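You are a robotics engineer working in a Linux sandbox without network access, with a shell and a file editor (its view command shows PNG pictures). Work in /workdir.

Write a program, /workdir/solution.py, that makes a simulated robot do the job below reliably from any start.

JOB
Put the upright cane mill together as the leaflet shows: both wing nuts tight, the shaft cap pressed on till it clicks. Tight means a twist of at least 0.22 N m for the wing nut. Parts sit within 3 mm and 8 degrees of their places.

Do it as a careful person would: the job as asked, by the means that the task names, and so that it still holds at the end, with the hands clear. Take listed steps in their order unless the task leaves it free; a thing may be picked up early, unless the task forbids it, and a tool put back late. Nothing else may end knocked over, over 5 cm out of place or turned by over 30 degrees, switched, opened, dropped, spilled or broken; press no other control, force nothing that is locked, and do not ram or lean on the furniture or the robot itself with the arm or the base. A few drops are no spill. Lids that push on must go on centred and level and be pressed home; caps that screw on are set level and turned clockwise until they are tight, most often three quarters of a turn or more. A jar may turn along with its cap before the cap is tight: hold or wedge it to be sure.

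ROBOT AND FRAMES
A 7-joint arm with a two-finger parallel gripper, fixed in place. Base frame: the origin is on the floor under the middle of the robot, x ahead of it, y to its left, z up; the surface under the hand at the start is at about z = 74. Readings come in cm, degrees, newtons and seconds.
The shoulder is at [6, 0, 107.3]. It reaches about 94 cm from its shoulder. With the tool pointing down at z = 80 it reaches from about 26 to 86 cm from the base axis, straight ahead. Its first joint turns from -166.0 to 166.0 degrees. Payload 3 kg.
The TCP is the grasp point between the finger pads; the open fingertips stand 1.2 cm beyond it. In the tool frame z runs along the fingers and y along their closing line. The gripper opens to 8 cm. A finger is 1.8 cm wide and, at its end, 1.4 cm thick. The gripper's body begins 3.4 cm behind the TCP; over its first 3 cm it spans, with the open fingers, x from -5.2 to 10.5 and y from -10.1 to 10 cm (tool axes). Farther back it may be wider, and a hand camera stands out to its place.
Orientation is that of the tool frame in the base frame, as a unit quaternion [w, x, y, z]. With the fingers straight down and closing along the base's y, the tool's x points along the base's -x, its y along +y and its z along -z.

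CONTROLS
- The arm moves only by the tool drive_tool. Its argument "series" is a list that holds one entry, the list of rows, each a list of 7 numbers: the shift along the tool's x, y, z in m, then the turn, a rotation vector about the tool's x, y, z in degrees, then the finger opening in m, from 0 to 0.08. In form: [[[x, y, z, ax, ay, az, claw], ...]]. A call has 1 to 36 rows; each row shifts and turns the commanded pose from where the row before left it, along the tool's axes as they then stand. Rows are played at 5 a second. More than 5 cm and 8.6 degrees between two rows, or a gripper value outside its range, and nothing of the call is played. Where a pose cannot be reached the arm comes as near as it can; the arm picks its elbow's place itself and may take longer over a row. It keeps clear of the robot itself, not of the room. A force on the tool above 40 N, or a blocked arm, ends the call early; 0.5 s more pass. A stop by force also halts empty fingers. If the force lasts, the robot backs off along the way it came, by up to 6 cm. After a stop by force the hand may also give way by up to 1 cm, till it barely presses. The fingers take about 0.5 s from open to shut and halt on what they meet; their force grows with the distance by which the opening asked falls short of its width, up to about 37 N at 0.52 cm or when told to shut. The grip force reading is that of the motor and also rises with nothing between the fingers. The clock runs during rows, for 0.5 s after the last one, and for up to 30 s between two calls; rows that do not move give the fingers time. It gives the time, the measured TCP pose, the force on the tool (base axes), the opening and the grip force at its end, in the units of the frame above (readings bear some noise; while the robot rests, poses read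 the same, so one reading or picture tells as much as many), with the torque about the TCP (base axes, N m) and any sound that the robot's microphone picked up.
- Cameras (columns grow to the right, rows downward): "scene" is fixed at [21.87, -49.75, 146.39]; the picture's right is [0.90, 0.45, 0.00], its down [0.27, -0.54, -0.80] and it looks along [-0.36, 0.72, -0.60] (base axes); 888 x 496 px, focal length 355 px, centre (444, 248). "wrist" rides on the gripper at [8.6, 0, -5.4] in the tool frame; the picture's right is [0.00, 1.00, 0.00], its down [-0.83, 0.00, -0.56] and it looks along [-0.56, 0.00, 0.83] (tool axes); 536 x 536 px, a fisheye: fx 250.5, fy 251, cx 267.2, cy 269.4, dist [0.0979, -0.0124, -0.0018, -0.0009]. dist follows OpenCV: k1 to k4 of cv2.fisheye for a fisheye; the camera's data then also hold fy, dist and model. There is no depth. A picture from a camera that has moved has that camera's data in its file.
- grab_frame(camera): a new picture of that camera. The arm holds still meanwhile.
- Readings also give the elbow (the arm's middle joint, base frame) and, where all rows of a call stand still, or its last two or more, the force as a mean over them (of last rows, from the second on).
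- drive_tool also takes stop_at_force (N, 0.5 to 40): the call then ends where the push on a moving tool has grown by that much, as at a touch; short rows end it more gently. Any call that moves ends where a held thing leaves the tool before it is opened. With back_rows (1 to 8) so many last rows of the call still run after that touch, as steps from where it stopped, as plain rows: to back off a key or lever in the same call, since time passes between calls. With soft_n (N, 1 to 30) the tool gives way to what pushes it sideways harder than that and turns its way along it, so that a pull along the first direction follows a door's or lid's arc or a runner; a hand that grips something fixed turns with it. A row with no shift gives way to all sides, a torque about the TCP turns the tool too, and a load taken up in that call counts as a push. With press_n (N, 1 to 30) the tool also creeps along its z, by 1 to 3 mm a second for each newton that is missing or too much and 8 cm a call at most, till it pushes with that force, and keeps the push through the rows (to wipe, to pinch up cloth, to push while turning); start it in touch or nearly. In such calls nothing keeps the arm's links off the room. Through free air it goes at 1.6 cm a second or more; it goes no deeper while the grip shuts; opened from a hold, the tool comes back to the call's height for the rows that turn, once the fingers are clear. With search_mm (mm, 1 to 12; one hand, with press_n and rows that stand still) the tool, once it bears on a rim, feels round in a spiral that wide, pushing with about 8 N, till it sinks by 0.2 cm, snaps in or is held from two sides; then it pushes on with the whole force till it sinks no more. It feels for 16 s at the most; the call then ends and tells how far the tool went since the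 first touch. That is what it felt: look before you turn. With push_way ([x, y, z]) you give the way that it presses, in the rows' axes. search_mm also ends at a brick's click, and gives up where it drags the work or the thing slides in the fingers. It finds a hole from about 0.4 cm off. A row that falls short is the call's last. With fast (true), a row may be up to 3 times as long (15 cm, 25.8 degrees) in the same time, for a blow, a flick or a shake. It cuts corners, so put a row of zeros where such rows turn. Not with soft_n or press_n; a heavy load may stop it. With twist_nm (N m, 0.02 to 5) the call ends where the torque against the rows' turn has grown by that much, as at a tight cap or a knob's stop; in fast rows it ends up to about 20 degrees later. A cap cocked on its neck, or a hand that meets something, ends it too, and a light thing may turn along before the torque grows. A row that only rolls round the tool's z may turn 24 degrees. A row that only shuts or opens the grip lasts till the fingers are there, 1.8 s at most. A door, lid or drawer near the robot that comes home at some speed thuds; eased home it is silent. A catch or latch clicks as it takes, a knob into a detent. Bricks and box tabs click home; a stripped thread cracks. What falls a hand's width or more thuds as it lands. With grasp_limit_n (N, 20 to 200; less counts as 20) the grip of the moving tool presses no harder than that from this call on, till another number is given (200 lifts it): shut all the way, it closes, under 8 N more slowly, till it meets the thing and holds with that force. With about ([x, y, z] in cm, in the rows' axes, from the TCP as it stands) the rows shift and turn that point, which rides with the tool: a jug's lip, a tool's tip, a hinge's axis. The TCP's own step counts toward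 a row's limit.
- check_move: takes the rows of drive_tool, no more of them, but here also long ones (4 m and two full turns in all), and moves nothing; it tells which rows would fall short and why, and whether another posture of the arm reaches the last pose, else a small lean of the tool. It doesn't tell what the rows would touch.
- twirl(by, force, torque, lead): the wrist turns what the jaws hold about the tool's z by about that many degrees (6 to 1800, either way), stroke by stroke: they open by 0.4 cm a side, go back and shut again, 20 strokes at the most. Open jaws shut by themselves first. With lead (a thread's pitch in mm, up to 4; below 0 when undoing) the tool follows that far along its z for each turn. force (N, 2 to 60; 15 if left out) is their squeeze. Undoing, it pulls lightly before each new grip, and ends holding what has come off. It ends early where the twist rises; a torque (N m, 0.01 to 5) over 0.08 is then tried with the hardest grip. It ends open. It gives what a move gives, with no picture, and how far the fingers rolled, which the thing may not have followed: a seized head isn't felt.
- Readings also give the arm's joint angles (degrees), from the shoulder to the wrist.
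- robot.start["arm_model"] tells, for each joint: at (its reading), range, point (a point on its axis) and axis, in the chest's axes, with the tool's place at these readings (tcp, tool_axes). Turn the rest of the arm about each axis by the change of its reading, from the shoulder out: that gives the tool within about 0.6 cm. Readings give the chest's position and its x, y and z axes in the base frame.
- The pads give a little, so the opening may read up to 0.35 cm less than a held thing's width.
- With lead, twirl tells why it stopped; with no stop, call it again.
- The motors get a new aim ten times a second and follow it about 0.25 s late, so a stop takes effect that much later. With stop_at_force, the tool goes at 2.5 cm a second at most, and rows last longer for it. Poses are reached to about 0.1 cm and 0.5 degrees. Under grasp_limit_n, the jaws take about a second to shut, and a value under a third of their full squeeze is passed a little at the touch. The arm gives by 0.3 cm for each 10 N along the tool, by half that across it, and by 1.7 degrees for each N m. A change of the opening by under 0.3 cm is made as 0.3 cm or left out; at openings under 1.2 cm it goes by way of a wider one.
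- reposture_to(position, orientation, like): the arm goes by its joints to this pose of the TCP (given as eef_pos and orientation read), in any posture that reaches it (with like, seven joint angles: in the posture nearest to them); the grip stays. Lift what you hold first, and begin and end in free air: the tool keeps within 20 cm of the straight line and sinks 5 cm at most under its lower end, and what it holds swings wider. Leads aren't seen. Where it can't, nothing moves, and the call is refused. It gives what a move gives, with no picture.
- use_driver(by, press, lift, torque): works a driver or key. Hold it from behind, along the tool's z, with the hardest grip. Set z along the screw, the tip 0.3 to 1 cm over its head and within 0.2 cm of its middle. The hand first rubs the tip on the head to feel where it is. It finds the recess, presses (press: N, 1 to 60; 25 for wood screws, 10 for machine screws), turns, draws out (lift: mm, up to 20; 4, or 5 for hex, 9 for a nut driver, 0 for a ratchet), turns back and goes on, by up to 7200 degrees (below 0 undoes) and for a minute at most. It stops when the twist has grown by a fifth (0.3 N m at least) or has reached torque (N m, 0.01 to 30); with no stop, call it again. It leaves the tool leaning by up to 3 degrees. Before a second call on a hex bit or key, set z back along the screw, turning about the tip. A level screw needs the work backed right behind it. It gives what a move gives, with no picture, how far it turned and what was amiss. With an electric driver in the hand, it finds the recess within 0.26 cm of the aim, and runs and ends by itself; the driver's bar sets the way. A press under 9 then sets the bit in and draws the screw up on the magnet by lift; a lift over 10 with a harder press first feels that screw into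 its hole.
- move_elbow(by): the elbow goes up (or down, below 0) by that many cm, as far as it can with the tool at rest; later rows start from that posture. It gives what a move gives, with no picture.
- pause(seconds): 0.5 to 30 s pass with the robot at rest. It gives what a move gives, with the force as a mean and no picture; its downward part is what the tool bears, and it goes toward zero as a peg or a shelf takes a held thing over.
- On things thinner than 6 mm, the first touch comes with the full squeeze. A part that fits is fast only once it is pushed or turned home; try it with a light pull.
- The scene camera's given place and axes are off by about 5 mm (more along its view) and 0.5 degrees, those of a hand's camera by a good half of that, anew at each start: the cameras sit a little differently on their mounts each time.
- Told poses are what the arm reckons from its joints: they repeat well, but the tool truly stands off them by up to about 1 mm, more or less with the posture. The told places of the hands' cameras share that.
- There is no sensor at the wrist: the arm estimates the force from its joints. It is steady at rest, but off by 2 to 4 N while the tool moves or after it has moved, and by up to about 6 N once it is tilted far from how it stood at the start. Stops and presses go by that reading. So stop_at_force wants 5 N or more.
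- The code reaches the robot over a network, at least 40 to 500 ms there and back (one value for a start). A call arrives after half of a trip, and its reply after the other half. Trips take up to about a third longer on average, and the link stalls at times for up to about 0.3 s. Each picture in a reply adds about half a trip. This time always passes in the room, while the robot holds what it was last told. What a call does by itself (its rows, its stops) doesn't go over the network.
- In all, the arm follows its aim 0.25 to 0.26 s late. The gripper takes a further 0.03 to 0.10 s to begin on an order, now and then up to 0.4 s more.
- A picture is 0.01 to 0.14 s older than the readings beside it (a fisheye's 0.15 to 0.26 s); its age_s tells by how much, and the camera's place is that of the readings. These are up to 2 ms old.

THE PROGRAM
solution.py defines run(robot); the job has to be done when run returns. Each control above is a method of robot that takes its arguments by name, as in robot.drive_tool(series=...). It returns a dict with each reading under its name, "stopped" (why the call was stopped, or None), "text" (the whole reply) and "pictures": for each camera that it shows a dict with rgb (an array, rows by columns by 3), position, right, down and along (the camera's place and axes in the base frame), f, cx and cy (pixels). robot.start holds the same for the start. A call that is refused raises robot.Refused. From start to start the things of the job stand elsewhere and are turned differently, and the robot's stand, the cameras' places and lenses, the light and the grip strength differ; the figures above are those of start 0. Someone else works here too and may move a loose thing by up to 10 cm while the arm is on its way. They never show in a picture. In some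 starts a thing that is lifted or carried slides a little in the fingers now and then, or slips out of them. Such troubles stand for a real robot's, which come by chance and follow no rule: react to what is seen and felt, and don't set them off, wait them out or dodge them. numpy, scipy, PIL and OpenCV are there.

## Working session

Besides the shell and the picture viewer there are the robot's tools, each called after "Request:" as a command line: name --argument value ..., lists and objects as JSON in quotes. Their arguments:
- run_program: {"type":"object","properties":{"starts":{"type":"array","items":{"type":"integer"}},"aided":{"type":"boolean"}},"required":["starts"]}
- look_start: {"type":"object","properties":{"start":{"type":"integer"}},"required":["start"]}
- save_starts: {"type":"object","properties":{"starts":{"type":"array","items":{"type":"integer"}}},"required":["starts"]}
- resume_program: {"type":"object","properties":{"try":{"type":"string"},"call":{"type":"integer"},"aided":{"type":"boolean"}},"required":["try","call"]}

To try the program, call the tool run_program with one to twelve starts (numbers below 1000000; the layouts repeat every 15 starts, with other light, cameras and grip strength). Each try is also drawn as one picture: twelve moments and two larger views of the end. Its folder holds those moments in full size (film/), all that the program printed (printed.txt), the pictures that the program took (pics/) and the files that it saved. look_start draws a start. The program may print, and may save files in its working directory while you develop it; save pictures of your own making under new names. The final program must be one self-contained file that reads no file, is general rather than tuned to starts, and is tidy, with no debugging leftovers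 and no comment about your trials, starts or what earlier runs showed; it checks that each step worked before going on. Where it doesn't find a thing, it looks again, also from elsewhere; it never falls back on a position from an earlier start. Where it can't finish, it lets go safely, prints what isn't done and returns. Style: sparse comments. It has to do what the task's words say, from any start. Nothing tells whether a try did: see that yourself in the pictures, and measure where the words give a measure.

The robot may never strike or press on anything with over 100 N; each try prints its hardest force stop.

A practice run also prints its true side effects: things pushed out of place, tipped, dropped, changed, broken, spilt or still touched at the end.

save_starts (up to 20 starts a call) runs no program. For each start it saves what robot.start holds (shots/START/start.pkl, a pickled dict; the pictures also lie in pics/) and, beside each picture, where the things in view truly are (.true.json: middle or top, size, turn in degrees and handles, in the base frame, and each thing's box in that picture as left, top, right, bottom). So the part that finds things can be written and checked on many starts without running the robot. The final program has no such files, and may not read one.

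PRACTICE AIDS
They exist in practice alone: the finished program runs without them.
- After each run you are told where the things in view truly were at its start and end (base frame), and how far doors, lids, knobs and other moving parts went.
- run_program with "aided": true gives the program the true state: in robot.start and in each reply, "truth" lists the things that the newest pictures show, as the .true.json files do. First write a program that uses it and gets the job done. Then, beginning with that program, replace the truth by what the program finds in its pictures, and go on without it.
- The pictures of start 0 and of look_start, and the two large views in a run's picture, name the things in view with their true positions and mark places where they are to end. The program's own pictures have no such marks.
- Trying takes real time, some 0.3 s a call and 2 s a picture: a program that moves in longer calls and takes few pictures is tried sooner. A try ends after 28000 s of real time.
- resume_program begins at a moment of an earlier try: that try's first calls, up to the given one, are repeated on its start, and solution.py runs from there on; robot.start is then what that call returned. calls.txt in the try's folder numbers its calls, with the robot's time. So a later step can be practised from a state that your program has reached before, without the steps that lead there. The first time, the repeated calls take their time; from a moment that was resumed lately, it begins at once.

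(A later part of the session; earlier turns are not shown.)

Request:
run_program --starts '[174,175,176,177,178,179,180,181,182,183,184,185]'

```text
start 174: the program ran to its end; ended at 1153 s after 655 calls; force stops 0; side effects: none; picture: runs/047_start174/film.png
truly, at the start (base frame, cm): bronze bush middle [64.8, -5.7, 75.1], turned -107.0 degrees; bronze bush middle [70.9, 0.8, 75.1], turned -43.0 degrees; bronze bush middle [50.2, -8.2, 75.1], turned 5.0 degrees; bronze bush middle [58.7, -21.1, 75.1], turned 86.0 degrees; bronze bush middle [71.7, -15.4, 75.1], turned 75.0 degrees; short roller middle [85.5, 33.7, 80.5], turned -56.0 degrees; black gear middle [57.8, -13.2, 75.1], turned 59.0 degrees; long drive roller middle [50.2, 47.0, 82.6], turned -138.0 degrees; black gear middle [71.6, -7.1, 75.1], turned 10.0 degrees; short roller middle [60.7, 29.9, 80.5], turned 2.0 degrees; black gear middle [81.1, -9.8, 75.1], turned -74.0 degrees; green bridge plate middle [50.9, 19.4, 74.7], turned -87.0 degrees; red crank middle [62.6, 52.8, 81.4], turned -74.0 degrees; wing nut middle [73.8, -23.5, 74.7], turned 46.0 degrees; wing nut middle [87.5, -20.0, 74.7], turned -100.0 degrees; black shaft cap middle [57.9, 16.6, 75.0], turned -157.0 degrees
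truly, at the end (base frame, cm): bronze bush middle [72.1, 19.0, 89.9], turned 165.0 degrees; bronze bush middle [72.0, 14.0, 89.9], turned -68.0 degrees; bronze bush middle [72.0, 24.1, 89.9], turned 99.0 degrees; short roller middle [72.0, 13.9, 84.9], turned 35.0 degrees; black gear middle [72.1, 19.0, 87.5], turned -90.0 degrees; long drive roller middle [72.1, 19.1, 87.0], turned -90.0 degrees; black gear middle [72.0, 24.1, 87.5], turned -26.0 degrees; short roller middle [71.9, 24.1, 84.9], turned 94.0 degrees; black gear middle [72.0, 13.9, 87.5], turned 154.0 degrees; green bridge plate middle [72.0, 19.0, 89.5], turned 90.0 degrees; red crank middle [72.1, 11.5, 95.6], turned -90.0 degrees; wing nut middle [72.0, 30.5, 91.4], turned 56.0 degrees; wing nut middle [72.0, 7.5, 91.4], turned 147.0 degrees; black shaft cap middle [72.1, 19.1, 95.5], turned -77.0 degrees
Trouble with the bush: the bush does not hold still in the pictures
Trouble with the wing nut: stopped in row 5: the held thing left the tool
Trouble with the wing nut: stopped in row 1: the held thing left the tool
Trouble with the wing nut: stopped in row 8: the held thing left the tool
The mill is assembled.

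start 175: the program ran to its end; ended at 1290 s after 629 calls; force stops 1, the hardest at 40 N; side effects: none; picture: runs/047_start175/film.png
truly, at the start (base frame, cm): bronze bush middle [51.8, 24.5, 75.1], turned 110.0 degrees; bronze bush middle [47.1, 16.5, 75.1], turned -125.0 degrees; bronze bush middle [60.7, 9.3, 75.1], turned -138.0 degrees; bronze bush middle [51.9, 3.9, 75.1], turned 18.0 degrees; bronze bush middle [60.6, 46.9, 75.1], turned 105.0 degrees; bronze bush middle [60.3, 16.9, 75.1], turned 98.0 degrees; short roller middle [29.6, 72.2, 80.5], turned -81.0 degrees; black gear middle [80.0, 36.6, 75.1], turned 142.0 degrees; long drive roller middle [19.8, 42.0, 82.6], turned -137.0 degrees; black gear middle [57.9, 28.2, 75.1], turned -59.0 degrees; short roller middle [27.3, 77.0, 76.4], turned 125.0 degrees; black gear middle [68.2, 13.2, 75.1], turned -114.0 degrees; green bridge plate middle [33.3, 31.0, 74.7], turned 107.0 degrees; red crank middle [10.1, 56.9, 81.4], turned -53.0 degrees; wing nut middle [86.3, 24.6, 74.7], turned -84.0 degrees; wing nut middle [75.2, 9.9, 74.7], turned -172.0 degrees
truly, at the end (base frame, cm): bronze bush middle [44.5, 43.1, 89.9], turned 150.0 degrees; bronze bush middle [48.1, 39.5, 89.9], turned -90.0 degrees; bronze bush middle [40.9, 46.7, 89.9], turned -166.0 degrees; short roller middle [40.9, 46.7, 84.9], turned 19.0 degrees; black gear middle [48.1, 39.5, 87.5], turned -160.0 degrees; long drive roller middle [44.6, 43.2, 87.0], turned -165.0 degrees; black gear middle [44.5, 43.1, 87.5], turned -44.0 degrees; short roller middle [48.1, 39.5, 84.9], turned -40.0 degrees; black gear middle [40.9, 46.7, 87.5], turned 19.0 degrees; green bridge plate middle [44.5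, 43.1, 89.5], turned 135.0 degrees; red crank middle [49.9, 37.8, 95.6], turned -45.0 degrees; wing nut middle [36.4, 51.3, 91.4], turned -10.0 degrees; wing nut middle [52.7, 35.0, 91.4], turned -150.0 degrees; black shaft cap middle [44.6, 43.1, 95.5], turned 107.0 degrees
Trouble with the short roller: the short slipped out
Trouble with the short roller: the short slipped out
The mill is assembled.

start 176: the program ran to its end; ended at 1029 s after 548 calls; force stops 0; side effects: none; picture: runs/047_start176/film.png
truly, at the start (base frame, cm): bronze bush middle [29.4, 26.6, 75.1], turned 1.0 degrees; bronze bush middle [53.2, 8.6, 75.1], turned 63.0 degrees; bronze bush middle [40.3, 21.0, 75.1], turned 111.0 degrees; bronze bush middle [50.4, 48.2, 75.1], turned 116.0 degrees; bronze bush middle [59.4, 48.3, 75.1], turned 179.0 degrees; bronze bush middle [69.6, 13.4, 75.1], turned -73.0 degrees; short roller middle [2.9, 56.0, 80.5], turned -49.0 degrees; black gear middle [52.8, 27.5, 75.1], turned -113.0 degrees; long drive roller middle [11.7, 46.4, 82.6], turned 102.0 degrees; black gear middle [84.1, 22.0, 75.1], turned 163.0 degrees; short roller middle [34.6, 68.3, 80.5], turned 151.0 degrees; black gear middle [59.4, 19.2, 75.1], turned 74.0 degrees; green bridge plate middle [30.0, 37.1, 74.7], turned 143.0 degrees; red crank middle [10.2, 59.1, 81.4], turned -45.0 degrees; wing nut middle [69.4, 27.3, 74.7], turned -106.0 degrees; wing nut middle [85.0, 32.9, 74.7], turned 164.0 degrees
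truly, at the end (base frame, cm): bronze bush middle [44.5, 43.1, 89.9], turned 103.0 degrees; bronze bush middle [41.0, 46.7, 89.9], turned 91.0 degrees; bronze bush middle [37.3, 50.3, 89.9], turned -42.0 degrees; short roller middle [44.6, 43.1, 84.9], turned -160.0 degrees; black gear middle [41.0, 46.7, 87.5], turned -46.0 degrees; long drive roller middle [41.0, 46.7, 87.0], turned 74.0 degrees; black gear middle [44.5, 43.1, 87.5], turned 20.0 degrees; short roller middle [37.3, 50.3, 84.9], turned -101.0 degrees; black gear middle [37.3, 50.3, 87.5], turned 19.0 degrees; green bridge plate middle [40.9, 46.7, 89.5], turned 135.0 degrees; red crank middle [46.2, 41.4, 95.6], turned -46.0 degrees; wing nut middle [49.1, 38.5, 91.4], turned -147.0 degrees; wing nut middle [32.9, 54.8, 91.4], turned -4.0 degrees; black shaft cap middle [41.0, 46.8, 95.5], turned 162.0 degrees
The mill is assembled.

start 177: the program ran to its end; ended at 1454 s after 686 calls; force stops 0; side effects: none; picture: runs/047_start177/film.png
truly, at the start (base frame, cm): bronze bush middle [57.0, 48.3, 75.1], turned 43.0 degrees; bronze bush middle [65.9, 45.3, 75.1], turned 86.0 degrees; bronze bush middle [38.6, 21.1, 75.1], turned -125.0 degrees; bronze bush middle [48.0, 11.1, 75.1], turned -38.0 degrees; bronze bush middle [56.2, 36.7, 75.1], turned 71.0 degrees; bronze bush middle [52.1, 18.1, 75.1], turned -72.0 degrees; short roller middle [32.6, 67.6, 80.5], turned -12.0 degrees; black gear middle [43.5, 60.3, 75.1], turned -79.0 degrees; long drive roller middle [25.0, 82.0, 82.6], turned 43.0 degrees; black gear middle [45.4, 27.8, 75.1], turned -57.0 degrees; short roller middle [0.1, 57.7, 80.5], turned 75.0 degrees; black gear middle [63.6, 18.6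, 75.1], turned -32.0 degrees; green bridge plate middle [24.9, 38.2, 74.7], turned -32.0 degrees; red crank middle [3.5, 68.5, 81.4], turned -48.0 degrees; wing nut middle [66.2, 33.3, 74.7], turned 126.0 degrees; wing nut middle [52.0, 51.9, 74.7], turned -1.0 degrees
truly, at the end (base frame, cm): bronze bush middle [33.9, 53.8, 89.9], turned -17.0 degrees; bronze bush middle [37.5, 50.2, 89.9], turned 122.0 degrees; bronze bush middle [30.3, 57.4, 89.9], turned -120.0 degrees; short roller middle [30.3, 57.3, 84.9], turned -41.0 degrees; black gear middle [37.5, 50.2, 87.5], turned -161.0 degrees; long drive roller middle [33.9, 53.8, 87.0], turned -165.0 degrees; black gear middle [33.9, 53.8, 87.5], turned -44.0 degrees; short roller middle [37.6, 50.2, 84.9], turned -101.0 degrees; black gear middle [30.3, 57.4, 87.5], turned 19.0 degrees; green bridge plate middle [33.9, 53.8, 89.5], turned -45.0 degrees; red crank middle [39.3, 48.4, 95.6], turned -45.0 degrees; wing nut middle [25.8, 61.9, 91.4], turned 12.0 degrees; wing nut middle [42.1, 45.6, 91.4], turned -135.0 degrees; black shaft cap middle [34.0, 53.8, 95.5], turned 141.0 degrees
Trouble with the gear: stopped in row 11: the held thing left the tool
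Trouble with the bush: stopped in row 21: the held thing left the tool
Trouble with the bush: stopped in row 10: the held thing left the tool
The mill is assembled.

start 178: the program ran to its end; ended at 1642 s after 763 calls; force stops 0; side effects: none; picture: runs/047_start178/film.png
truly, at the start (base frame, cm): bronze bush middle [52.1, -16.2, 75.1], turned -73.0 degrees; bronze bush middle [51.2, -23.6, 75.1], turned -102.0 degrees; bronze bush middle [45.9, -14.5, 75.1], turned 96.0 degrees; bronze bush middle [40.7, -11.4, 75.1], turned 24.0 degrees; bronze bush middle [67.9, -18.8, 75.1], turned -134.0 degrees; bronze bush middle [60.0, -19.1, 75.1], turned 136.0 degrees; short roller middle [69.2, 60.3, 80.5], turned -112.0 degrees; black gear middle [80.2, -19.2, 75.1], turned 131.0 degrees; long drive roller middle [78.1, 15.2, 79.5], turned -112.0 degrees; black gear middle [69.6, -11.9, 75.1], turned -178.0 degrees; short roller middle [69.8, 51.2, 80.5], turned 69.0 degrees; black gear middle [52.0, -1.5, 75.1], turned 47.0 degrees; green bridge plate middle [44.3, 19.3, 74.7], turned -115.0 degrees; red crank middle [47.2, 47.2, 81.4], turned -86.0 degrees; wing nut middle [62.0, -3.5, 74.7], turned -88.0 degrees; wing nut middle [40.8, -24.5, 74.7], turned 82.0 degrees
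truly, at the end (base frame, cm): bronze bush middle [62.0, 19.0, 89.9], turned 44.0 degrees; bronze bush middle [62.0, 24.1, 89.9], turned -135.0 degrees; bronze bush middle [62.0, 13.9, 89.9], turned -53.0 degrees; short roller middle [62.0, 13.9, 84.9], turned -87.0 degrees; black gear middle [62.0, 24.2, 87.5], turned 155.0 degrees; long drive roller middle [62.0, 19.0, 87.0], turned 92.0 degrees; black gear middle [62.0, 13.9, 87.5], turned 151.0 degrees; short roller middle [62.0, 24.2, 85.0], turned -25.0 degrees; black gear middle [62.0, 19.0, 87.5], turned 92.0 degrees; green bridge plate middle [62.0, 18.9, 89.5], turned -90.0 degrees; red crank middle [62.2, 11.5, 95.6], turned -88.0 degrees; wing nut middle [62.0, 7.5, 91.4], turned -176.0 degrees; wing nut middle [62.0, 30.5, 91.4], turned -32.0 degrees; black shaft cap middle [62.0, 19.0, 95.5], turned 30.0 degrees
Trouble with the long roller: the pictures do not show how the roller is held
Trouble with the gear: stopped in row 10: the held thing left the tool
Trouble with the crank: the crank does not go in
The mill is assembled.

start 179: the program ran to its end; ended at 1252 s after 605 calls; force stops 1, the hardest at 40 N; side effects: none; picture: runs/047_start179/film.png
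truly, at the start (base frame, cm): bronze bush middle [57.8, 6.8, 75.1], turned 27.0 degrees; bronze bush middle [48.3, 13.2, 75.1], turned -58.0 degrees; bronze bush middle [58.1, 39.8, 75.1], turned -31.0 degrees; bronze bush middle [60.9, 13.3, 75.1], turned 11.0 degrees; bronze bush middle [37.4, 22.2, 75.1], turned -97.0 degrees; bronze bush middle [76.8, 25.4, 75.1], turned 170.0 degrees; short roller middle [28.1, 41.5, 80.5], turned -17.0 degrees; black gear middle [61.2, 46.7, 75.1], turned -146.0 degrees; long drive roller middle [29.1, 56.7, 82.8], turned 169.0 degrees; black gear middle [59.8, 25.5, 75.1], turned 62.0 degrees; short roller middle [27.6, 81.9, 80.5], turned 123.0 degrees; black gear middle [85.5, 28.6, 75.1], turned -173.0 degrees; green bridge plate middle [9.8, 48.4, 74.7], turned 134.0 degrees; red crank middle [10.2, 59.1, 81.4], turned -45.0 degrees; wing nut middle [49.2, 58.8, 74.7], turned -178.0 degrees; wing nut middle [70.3, 19.9, 74.7], turned 67.0 degrees
truly, at the end (base frame, cm): bronze bush middle [44.7, 43.1, 89.9], turned 162.0 degrees; bronze bush middle [41.1, 46.8, 89.9], turned 63.0 degrees; bronze bush middle [37.5, 50.3, 89.9], turned -176.0 degrees; short roller middle [37.5, 50.3, 84.9], turned 140.0 degrees; black gear middle [41.0, 46.7, 87.5], turned -45.0 degrees; long drive roller middle [41.0, 46.7, 87.0], turned 75.0 degrees; black gear middle [37.5, 50.2, 87.5], turned -161.0 degrees; short roller middle [44.7, 43.1, 84.9], turned -100.0 degrees; black gear middle [44.7, 43.1, 87.5], turned 20.0 degrees; green bridge plate middle [41.1, 46.7, 89.5], turned -45.0 degrees; red crank middle [46.4, 41.5, 95.6], turned -45.0 degrees; wing nut middle [49.1, 38.5, 91.4], turned -125.0 degrees; wing nut middle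 [32.9, 54.8, 91.4], turned -6.0 degrees; black shaft cap middle [41.1, 46.8, 95.5], turned 115.0 degrees
The mill is assembled.

start 180: the program ran to its end; ended at 1173 s after 609 calls; force stops 0; side effects: none; picture: runs/047_start180/film.png
truly, at the start (base frame, cm): bronze bush middle [50.0, 19.4, 75.1], turned 155.0 degrees; bronze bush middle [54.4, 37.8, 75.1], turned -163.0 degrees; bronze bush middle [47.4, 36.8, 75.1], turned 148.0 degrees; bronze bush middle [63.4, 36.5, 75.1], turned -157.0 degrees; bronze bush middle [39.3, 23.9, 75.1], turned 60.0 degrees; bronze bush middle [61.7, 48.5, 75.1], turned -165.0 degrees; short roller middle [8.0, 56.7, 80.5], turned -68.0 degrees; black gear middle [79.6, 32.8, 75.1], turned 66.0 degrees; long drive roller middle [6.5, 85.0, 82.6], turned -46.0 degrees; black gear middle [53.7, 26.0, 75.1], turned -114.0 degrees; short roller middle [31.1, 82.5, 80.5], turned -112.0 degrees; black gear middle [69.0, 23.0, 75.1], turned 20.0 degrees; green bridge plate middle [35.0, 37.8, 74.7], turned -46.0 degrees; red crank middle [10.2, 66.2, 81.4], turned -45.0 degrees; wing nut middle [46.5, 64.8, 74.7], turned -139.0 degrees; wing nut middle [58.9, 18.0, 74.7], turned -138.0 degrees
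truly, at the end (base frame, cm): bronze bush middle [44.6, 50.1, 89.9], turned 43.0 degrees; bronze bush middle [37.3, 57.3, 89.9], turned -60.0 degrees; bronze bush middle [41.0, 53.7, 89.9], turned 142.0 degrees; short roller middle [37.4, 57.3, 84.9], turned 19.0 degrees; black gear middle [44.6, 50.1, 87.5], turned -161.0 degrees; long drive roller middle [41.0, 53.7, 87.0], turned 74.0 degrees; black gear middle [41.0, 53.7, 87.5], turned -45.0 degrees; short roller middle [44.6, 50.1, 84.9], turned -41.0 degrees; black gear middle [37.4, 57.3, 87.5], turned -162.0 degrees; green bridge plate middle [41.0, 53.7, 89.5], turned 135.0 degrees; red crank middle [46.3, 48.4, 95.6], turned -45.0 degrees; wing nut middle [49.2, 45.6, 91.4], turned -112.0 degrees; wing nut middle [32.9, 61.9, 91.4], turned 11.0 degrees; black shaft cap middle [41.0, 53.7, 95.5], turned -139.0 degrees
Trouble with the wing nut: the nut did not come along
Trouble with the bush: the bush is no longer there
The mill is assembled.

start 181: the program ran to its end; ended at 1308 s after 670 calls; force stops 0; side effects: none; picture: runs/047_start181/film.png
truly, at the start (base frame, cm): bronze bush middle [53.1, 11.3, 75.1], turned -94.0 degrees; bronze bush middle [65.9, 19.0, 75.1], turned -31.0 degrees; bronze bush middle [76.7, 27.5, 75.1], turned 42.0 degrees; bronze bush middle [65.6, 29.5, 75.1], turned 146.0 degrees; bronze bush middle [61.2, 1.8, 75.1], turned -109.0 degrees; bronze bush middle [47.4, 56.5, 75.1], turned -4.0 degrees; short roller middle [38.9, 61.9, 80.5], turned 64.0 degrees; black gear middle [56.6, 34.8, 75.1], turned 62.0 degrees; long drive roller middle [38.2, 77.7, 76.4], turned -39.0 degrees; black gear middle [72.5, 7.1, 75.1], turned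 77.0 degrees; short roller middle [10.8, 48.8, 80.5], turned -90.0 degrees; black gear middle [64.1, 40.0, 75.1], turned -38.0 degrees; green bridge plate middle [33.3, 31.3, 74.7], turned 127.0 degrees; red crank middle [13.6, 62.1, 81.4], turned -39.0 degrees; wing nut middle [52.9, 25.6, 74.7], turned 69.0 degrees; wing nut middle [60.3, 25.0, 74.7], turned -62.0 degrees
truly, at the end (base frame, cm): bronze bush middle [41.0, 46.7, 89.9], turned -60.0 degrees; bronze bush middle [44.7, 43.1, 89.9], turned -174.0 degrees; bronze bush middle [37.5, 50.3, 89.9], turned 138.0 degrees; short roller middle [44.7, 43.1, 84.9], turned -160.0 degrees; black gear middle [41.0, 46.7, 87.5], turned 133.0 degrees; long drive roller middle [41.0, 46.7, 87.0], turned -166.0 degrees; black gear middle [44.7, 43.0, 87.5], turned 20.0 degrees; short roller middle [37.5, 50.3, 84.9], turned 80.0 degrees; black gear middle [37.5, 50.3, 87.5], turned -160.0 degrees; green bridge plate middle [41.0, 46.6, 89.5], turned -45.0 degrees; red crank middle [46.3, 41.3, 95.6], turned -46.0 degrees; wing nut middle [49.2, 38.5, 91.4], turned 126.0 degrees; wing nut middle [32.9, 54.8, 91.4], turned 2.0 degrees; black shaft cap middle [41.1, 46.7, 95.5], turned 45.0 degrees
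Trouble with the long roller: stopped in row 1: the held thing left the tool
Trouble with the plate: stopped in row 1: the held thing left the tool
Trouble with the bush: the bush slipped out
The mill is assembled.

start 182: the program ran to its end; ended at 1350 s after 661 calls; force stops 0; side effects: none; picture: runs/047_start182/film.png
truly, at the start (base frame, cm): bronze bush middle [52.2, -52.3, 75.1], turned -150.0 degrees; bronze bush middle [55.0, -24.3, 75.1], turned 143.0 degrees; bronze bush middle [38.9, -74.4, 75.1], turned 35.0 degrees; bronze bush middle [34.7, -49.0, 75.1], turned 22.0 degrees; bronze bush middle [15.1, -55.7, 75.1], turned -94.0 degrees; bronze bush middle [23.2, -52.4, 75.1], turned 0.0 degrees; short roller middle [86.2, -27.0, 80.5], turned 59.0 degrees; black gear middle [40.5, -42.3, 75.1], turned 115.0 degrees; long drive roller middle [80.0, -32.8, 76.4], turned 16.0 degrees; black gear middle [69.0, -40.6, 75.1], turned -59.0 degrees; short roller middle [63.8, -0.5, 80.5], turned -127.0 degrees; black gear middle [35.8, -61.9, 75.1], turned 144.0 degrees; green bridge plate middle [40.3, -27.2, 74.7], turned -130.0 degrees; red crank middle [74.7, -2.6, 81.4], turned -136.0 degrees; wing nut middle [53.6, -59.1, 74.7], turned -137.0 degrees; wing nut middle [50.5, -70.1, 74.7], turned -138.0 degrees
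truly, at the end (base frame, cm): bronze bush middle [64.4, -30.3, 89.9], turned -25.0 degrees; bronze bush middle [57.1, -37.5, 89.9], turned -147.0 degrees; bronze bush middle [60.8, -33.9, 89.9], turned 40.0 degrees; short roller middle [57.2, -37.5, 84.9], turned 170.0 degrees; black gear middle [60.8, -33.9, 87.5], turned -135.0 degrees; long drive roller middle [60.8, -34.0, 87.0], turned -75.0 degrees; black gear middle [57.1, -37.5, 87.5], turned 109.0 degrees; short roller middle [64.3, -30.3, 84.9], turned -10.0 degrees; black gear middle [64.3, -30.3, 87.5], turned -71.0 degrees; green bridge plate middle [60.8, -33.9, 89.5], turned -135.0 degrees; red crank middle [55.5, -39.3, 95.6], turned -135.0 degrees; wing nut middle [52.7, -42.1, 91.4], turned 128.0 degrees; wing nut middle [68.9, -25.8, 91.4], turned -76.0 degrees; black shaft cap middle [60.8, -34.0, 95.5], turned 102.0 degrees
Trouble with the bush: stopped in row 11: the held thing left the tool
The mill is assembled.

start 183: the program ran to its end; ended at 1259 s after 607 calls; force stops 0; side effects: none; picture: runs/047_start183/film.png
truly, at the start (base frame, cm): bronze bush middle [43.8, 18.6, 75.1], turned 163.0 degrees; bronze bush middle [50.8, 9.7, 75.1], turned -57.0 degrees; bronze bush middle [50.0, 0.8, 75.1], turned 18.0 degrees; bronze bush middle [48.6, 44.2, 75.1], turned -47.0 degrees; bronze bush middle [67.1, 17.5, 75.1], turned 12.0 degrees; bronze bush middle [59.1, 12.1, 75.1], turned 156.0 degrees; short roller middle [47.9, 54.2, 80.5], turned 1.0 degrees; black gear middle [71.1, -1.3, 75.1], turned 125.0 degrees; long drive roller middle [27.5, 47.7, 82.7], turned -168.0 degrees; black gear middle [66.0, 33.1, 75.1], turned -2.0 degrees; short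 roller middle [33.3, 59.0, 80.5], turned 162.0 degrees; black gear middle [75.0, 12.2, 75.1], turned 133.0 degrees; green bridge plate middle [26.2, 27.4, 74.7], turned -48.0 degrees; red crank middle [10.2, 52.0, 81.4], turned -45.0 degrees; wing nut middle [76.6, 29.6, 74.7], turned 117.0 degrees; wing nut middle [62.0, 1.0, 74.7], turned 69.0 degrees
truly, at the end (base frame, cm): bronze bush middle [44.6, 36.0, 89.9], turned -134.0 degrees; bronze bush middle [37.5, 43.3, 89.9], turned 45.0 degrees; bronze bush middle [41.1, 39.6, 89.9], turned 104.0 degrees; short roller middle [37.5, 43.2, 84.9], turned 19.0 degrees; black gear middle [44.7, 35.9, 87.5], turned 19.0 degrees; long drive roller middle [41.0, 39.7, 87.0], turned 135.0 degrees; black gear middle [41.0, 39.7, 87.5], turned 135.0 degrees; short roller middle [44.7, 35.9, 84.9], turned 20.0 degrees; black gear middle [37.5, 43.3, 87.5], turned -161.0 degrees; green bridge plate middle [41.0, 39.6, 89.5], turned 135.0 degrees; red crank middle [46.4, 34.3, 95.6], turned -45.0 degrees; wing nut middle [32.9, 47.7, 91.4], turned -28.0 degrees; wing nut middle [49.2, 31.5, 91.4], turned -136.0 degrees; black shaft cap middle [41.1, 39.7, 95.5], turned 89.0 degrees
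The mill is assembled.

start 184: the program ran to its end; ended at 1144 s after 610 calls; force stops 0; side effects: none; picture: runs/047_start184/film.png
truly, at the start (base frame, cm): bronze bush middle [65.2, 3.0, 75.1], turned -153.0 degrees; bronze bush middle [54.2, 18.1, 75.1], turned 114.0 degrees; bronze bush middle [56.6, 28.2, 75.1], turned 100.0 degrees; bronze bush middle [41.4, 26.4, 75.1], turned -58.0 degrees; bronze bush middle [69.5, 10.0, 75.1], turned -84.0 degrees; bronze bush middle [61.0, 9.7, 75.1], turned 24.0 degrees; short roller middle [15.3, 83.8, 80.5], turned -156.0 degrees; black gear middle [42.9, 15.1, 75.1], turned 128.0 degrees; long drive roller middle [58.9, 48.4, 82.6], turned 111.0 degrees; black gear middle [79.0, 16.3, 75.1], turned -113.0 degrees; short roller middle [32.9, 80.5, 80.5], turned 114.0 degrees; black gear middle [64.5, 20.5, 75.1], turned -7.0 degrees; green bridge plate middle [26.0, 31.9, 74.7], turned -40.0 degrees; red crank middle [6.1, 55.6, 81.4], turned -40.0 degrees; wing nut middle [75.4, 23.2, 74.7], turned -2.0 degrees; wing nut middle [33.6, 38.4, 74.7], turned 108.0 degrees
truly, at the end (base frame, cm): bronze bush middle [41.1, 46.7, 89.9], turned 150.0 degrees; bronze bush middle [44.6, 43.1, 89.9], turned -122.0 degrees; bronze bush middle [37.5, 50.3, 89.9], turned 61.0 degrees; short roller middle [37.5, 50.3, 84.9], turned 139.0 degrees; black gear middle [41.0, 46.7, 87.5], turned 134.0 degrees; long drive roller middle [41.0, 46.7, 87.0], turned -106.0 degrees; black gear middle [37.5, 50.3, 87.5], turned 20.0 degrees; short roller middle [44.6, 43.1, 84.9], turned -160.0 degrees; black gear middle [44.6, 43.1, 87.5], turned 19.0 degrees; green bridge plate middle [41.0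, 46.7, 89.5], turned 135.0 degrees; red crank middle [46.3, 41.3, 95.6], turned -46.0 degrees; wing nut middle [32.9, 54.8, 91.4], turned -1.0 degrees; wing nut middle [49.1, 38.5, 91.4], turned -113.0 degrees; black shaft cap middle [41.1, 46.8, 95.5], turned -125.0 degrees
Trouble with the gear: stopped in row 5: the held thing left the tool
Trouble with the gear: stopped in row 21: the held thing left the tool
The mill is assembled.

start 185: the program ran to its end; ended at 1083 s after 589 calls; force stops 0; side effects: none; picture: runs/047_start185/film.png
truly, at the start (base frame, cm): bronze bush middle [49.1, 44.5, 75.1], turned -68.0 degrees; bronze bush middle [59.8, 44.5, 75.1], turned 72.0 degrees; bronze bush middle [64.8, 26.9, 75.1], turned -158.0 degrees; bronze bush middle [45.1, 23.0, 75.1], turned 177.0 degrees; bronze bush middle [55.2, 36.1, 75.1], turned -40.0 degrees; bronze bush middle [43.2, 30.8, 75.1], turned -54.0 degrees; short roller middle [17.3, 58.0, 80.5], turned -133.0 degrees; black gear middle [67.3, 49.0, 75.1], turned 42.0 degrees; long drive roller middle [-8.8, 65.6, 82.6], turned 138.0 degrees; black gear middle [52.7, 17.4, 75.1], turned -153.0 degrees; short roller middle [20.7, 80.1, 80.5], turned 103.0 degrees; black gear middle [48.6, 56.6, 75.1], turned 170.0 degrees; green bridge plate middle [18.1, 43.4, 74.7], turned -41.0 degrees; red crank middle [-0.4, 69.7, 81.4], turned -45.0 degrees; wing nut middle [35.5, 31.9, 74.7], turned -36.0 degrees; wing nut middle [35.3, 22.2, 74.7], turned 126.0 degrees
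truly, at the end (base frame, cm): bronze bush middle [34.0, 53.7, 89.9], turned -35.0 degrees; bronze bush middle [26.8, 60.8, 89.9], turned 173.0 degrees; bronze bush middle [30.4, 57.3, 89.9], turned -173.0 degrees; short roller middle [26.8, 60.8, 84.9], turned 19.0 degrees; black gear middle [34.0, 53.7, 87.5], turned 19.0 degrees; long drive roller middle [30.3, 57.3, 87.0], turned 135.0 degrees; black gear middle [30.4, 57.3, 87.5], turned -45.0 degrees; short roller middle [34.1, 53.7, 84.9], turned -100.0 degrees; black gear middle [26.9, 60.8, 87.5], turned -161.0 degrees; green bridge plate middle [30.4, 57.3, 89.5], turned 135.0 degrees; red crank middle [35.7, 52.0, 95.6], turned -45.0 degrees; wing nut middle [22.3, 65.4, 91.4], turned 34.0 degrees; wing nut middle [38.5, 49.1, 91.4], turned -130.0 degrees; black shaft cap middle [30.3, 57.3, 95.5], turned 72.0 degrees
Trouble with the short roller: stopped in row 5: the held thing left the tool
Trouble with the gear: the hand met something on its way down
The mill is assembled.
```

View /workdir/runs/047_start178/film.png

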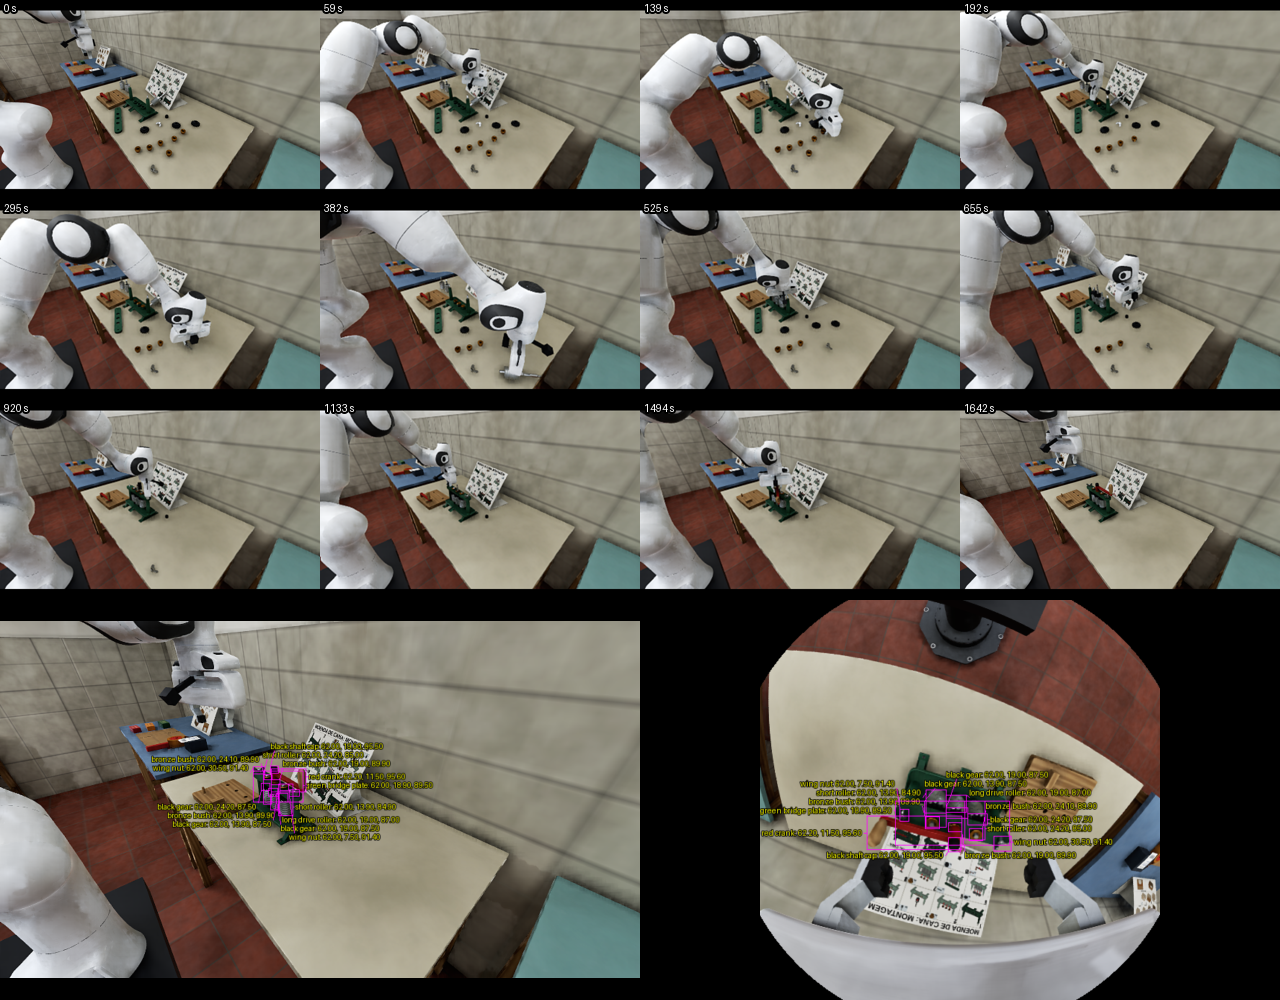

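```bash
cd /workdir; cmp solution.py runs/047_start185/solution.py && echo "solution.py is the one that ran"; grep -c "left the tool\|slipped out" runs/047_start*/printed.txt; cat runs/047_start*/printed.txt | grep -c "left the tool\|slipped out"; cat runs/047_start*/printed.txt | grep -v "left the tool\|slipped out" | sort | uniq -c; grep -n "open(\|pickle\|truth\|sleep\|self.note" solution.py; ls runs/047_start178/film
```

```text
solution.py is the one that ran
runs/047_start174/printed.txt:3
runs/047_start175/printed.txt:2
runs/047_start176/printed.txt:0
runs/047_start177/printed.txt:3
runs/047_start178/printed.txt:1
runs/047_start179/printed.txt:0
runs/047_start180/printed.txt:0
runs/047_start181/printed.txt:3
runs/047_start182/printed.txt:1
runs/047_start183/printed.txt:0
runs/047_start184/printed.txt:2
runs/047_start185/printed.txt:1
16
     12 The mill is assembled.
      1 Trouble with the bush: the bush does not hold still in the pictures
      1 Trouble with the bush: the bush is no longer there
      1 Trouble with the crank: the crank does not go in
      1 Trouble with the gear: the hand met something on its way down
      1 Trouble with the long roller: the pictures do not show how the roller is held
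      1 Trouble with the wing nut: the nut did not come along
00_0s.png
01_59s.png
02_139s.png
03_192s.png
04_295s.png
05_382s.png
06_525s.png
07_655s.png
08_920s.png
09_1133s.png
10_1494s.png
11_1642s.png
```

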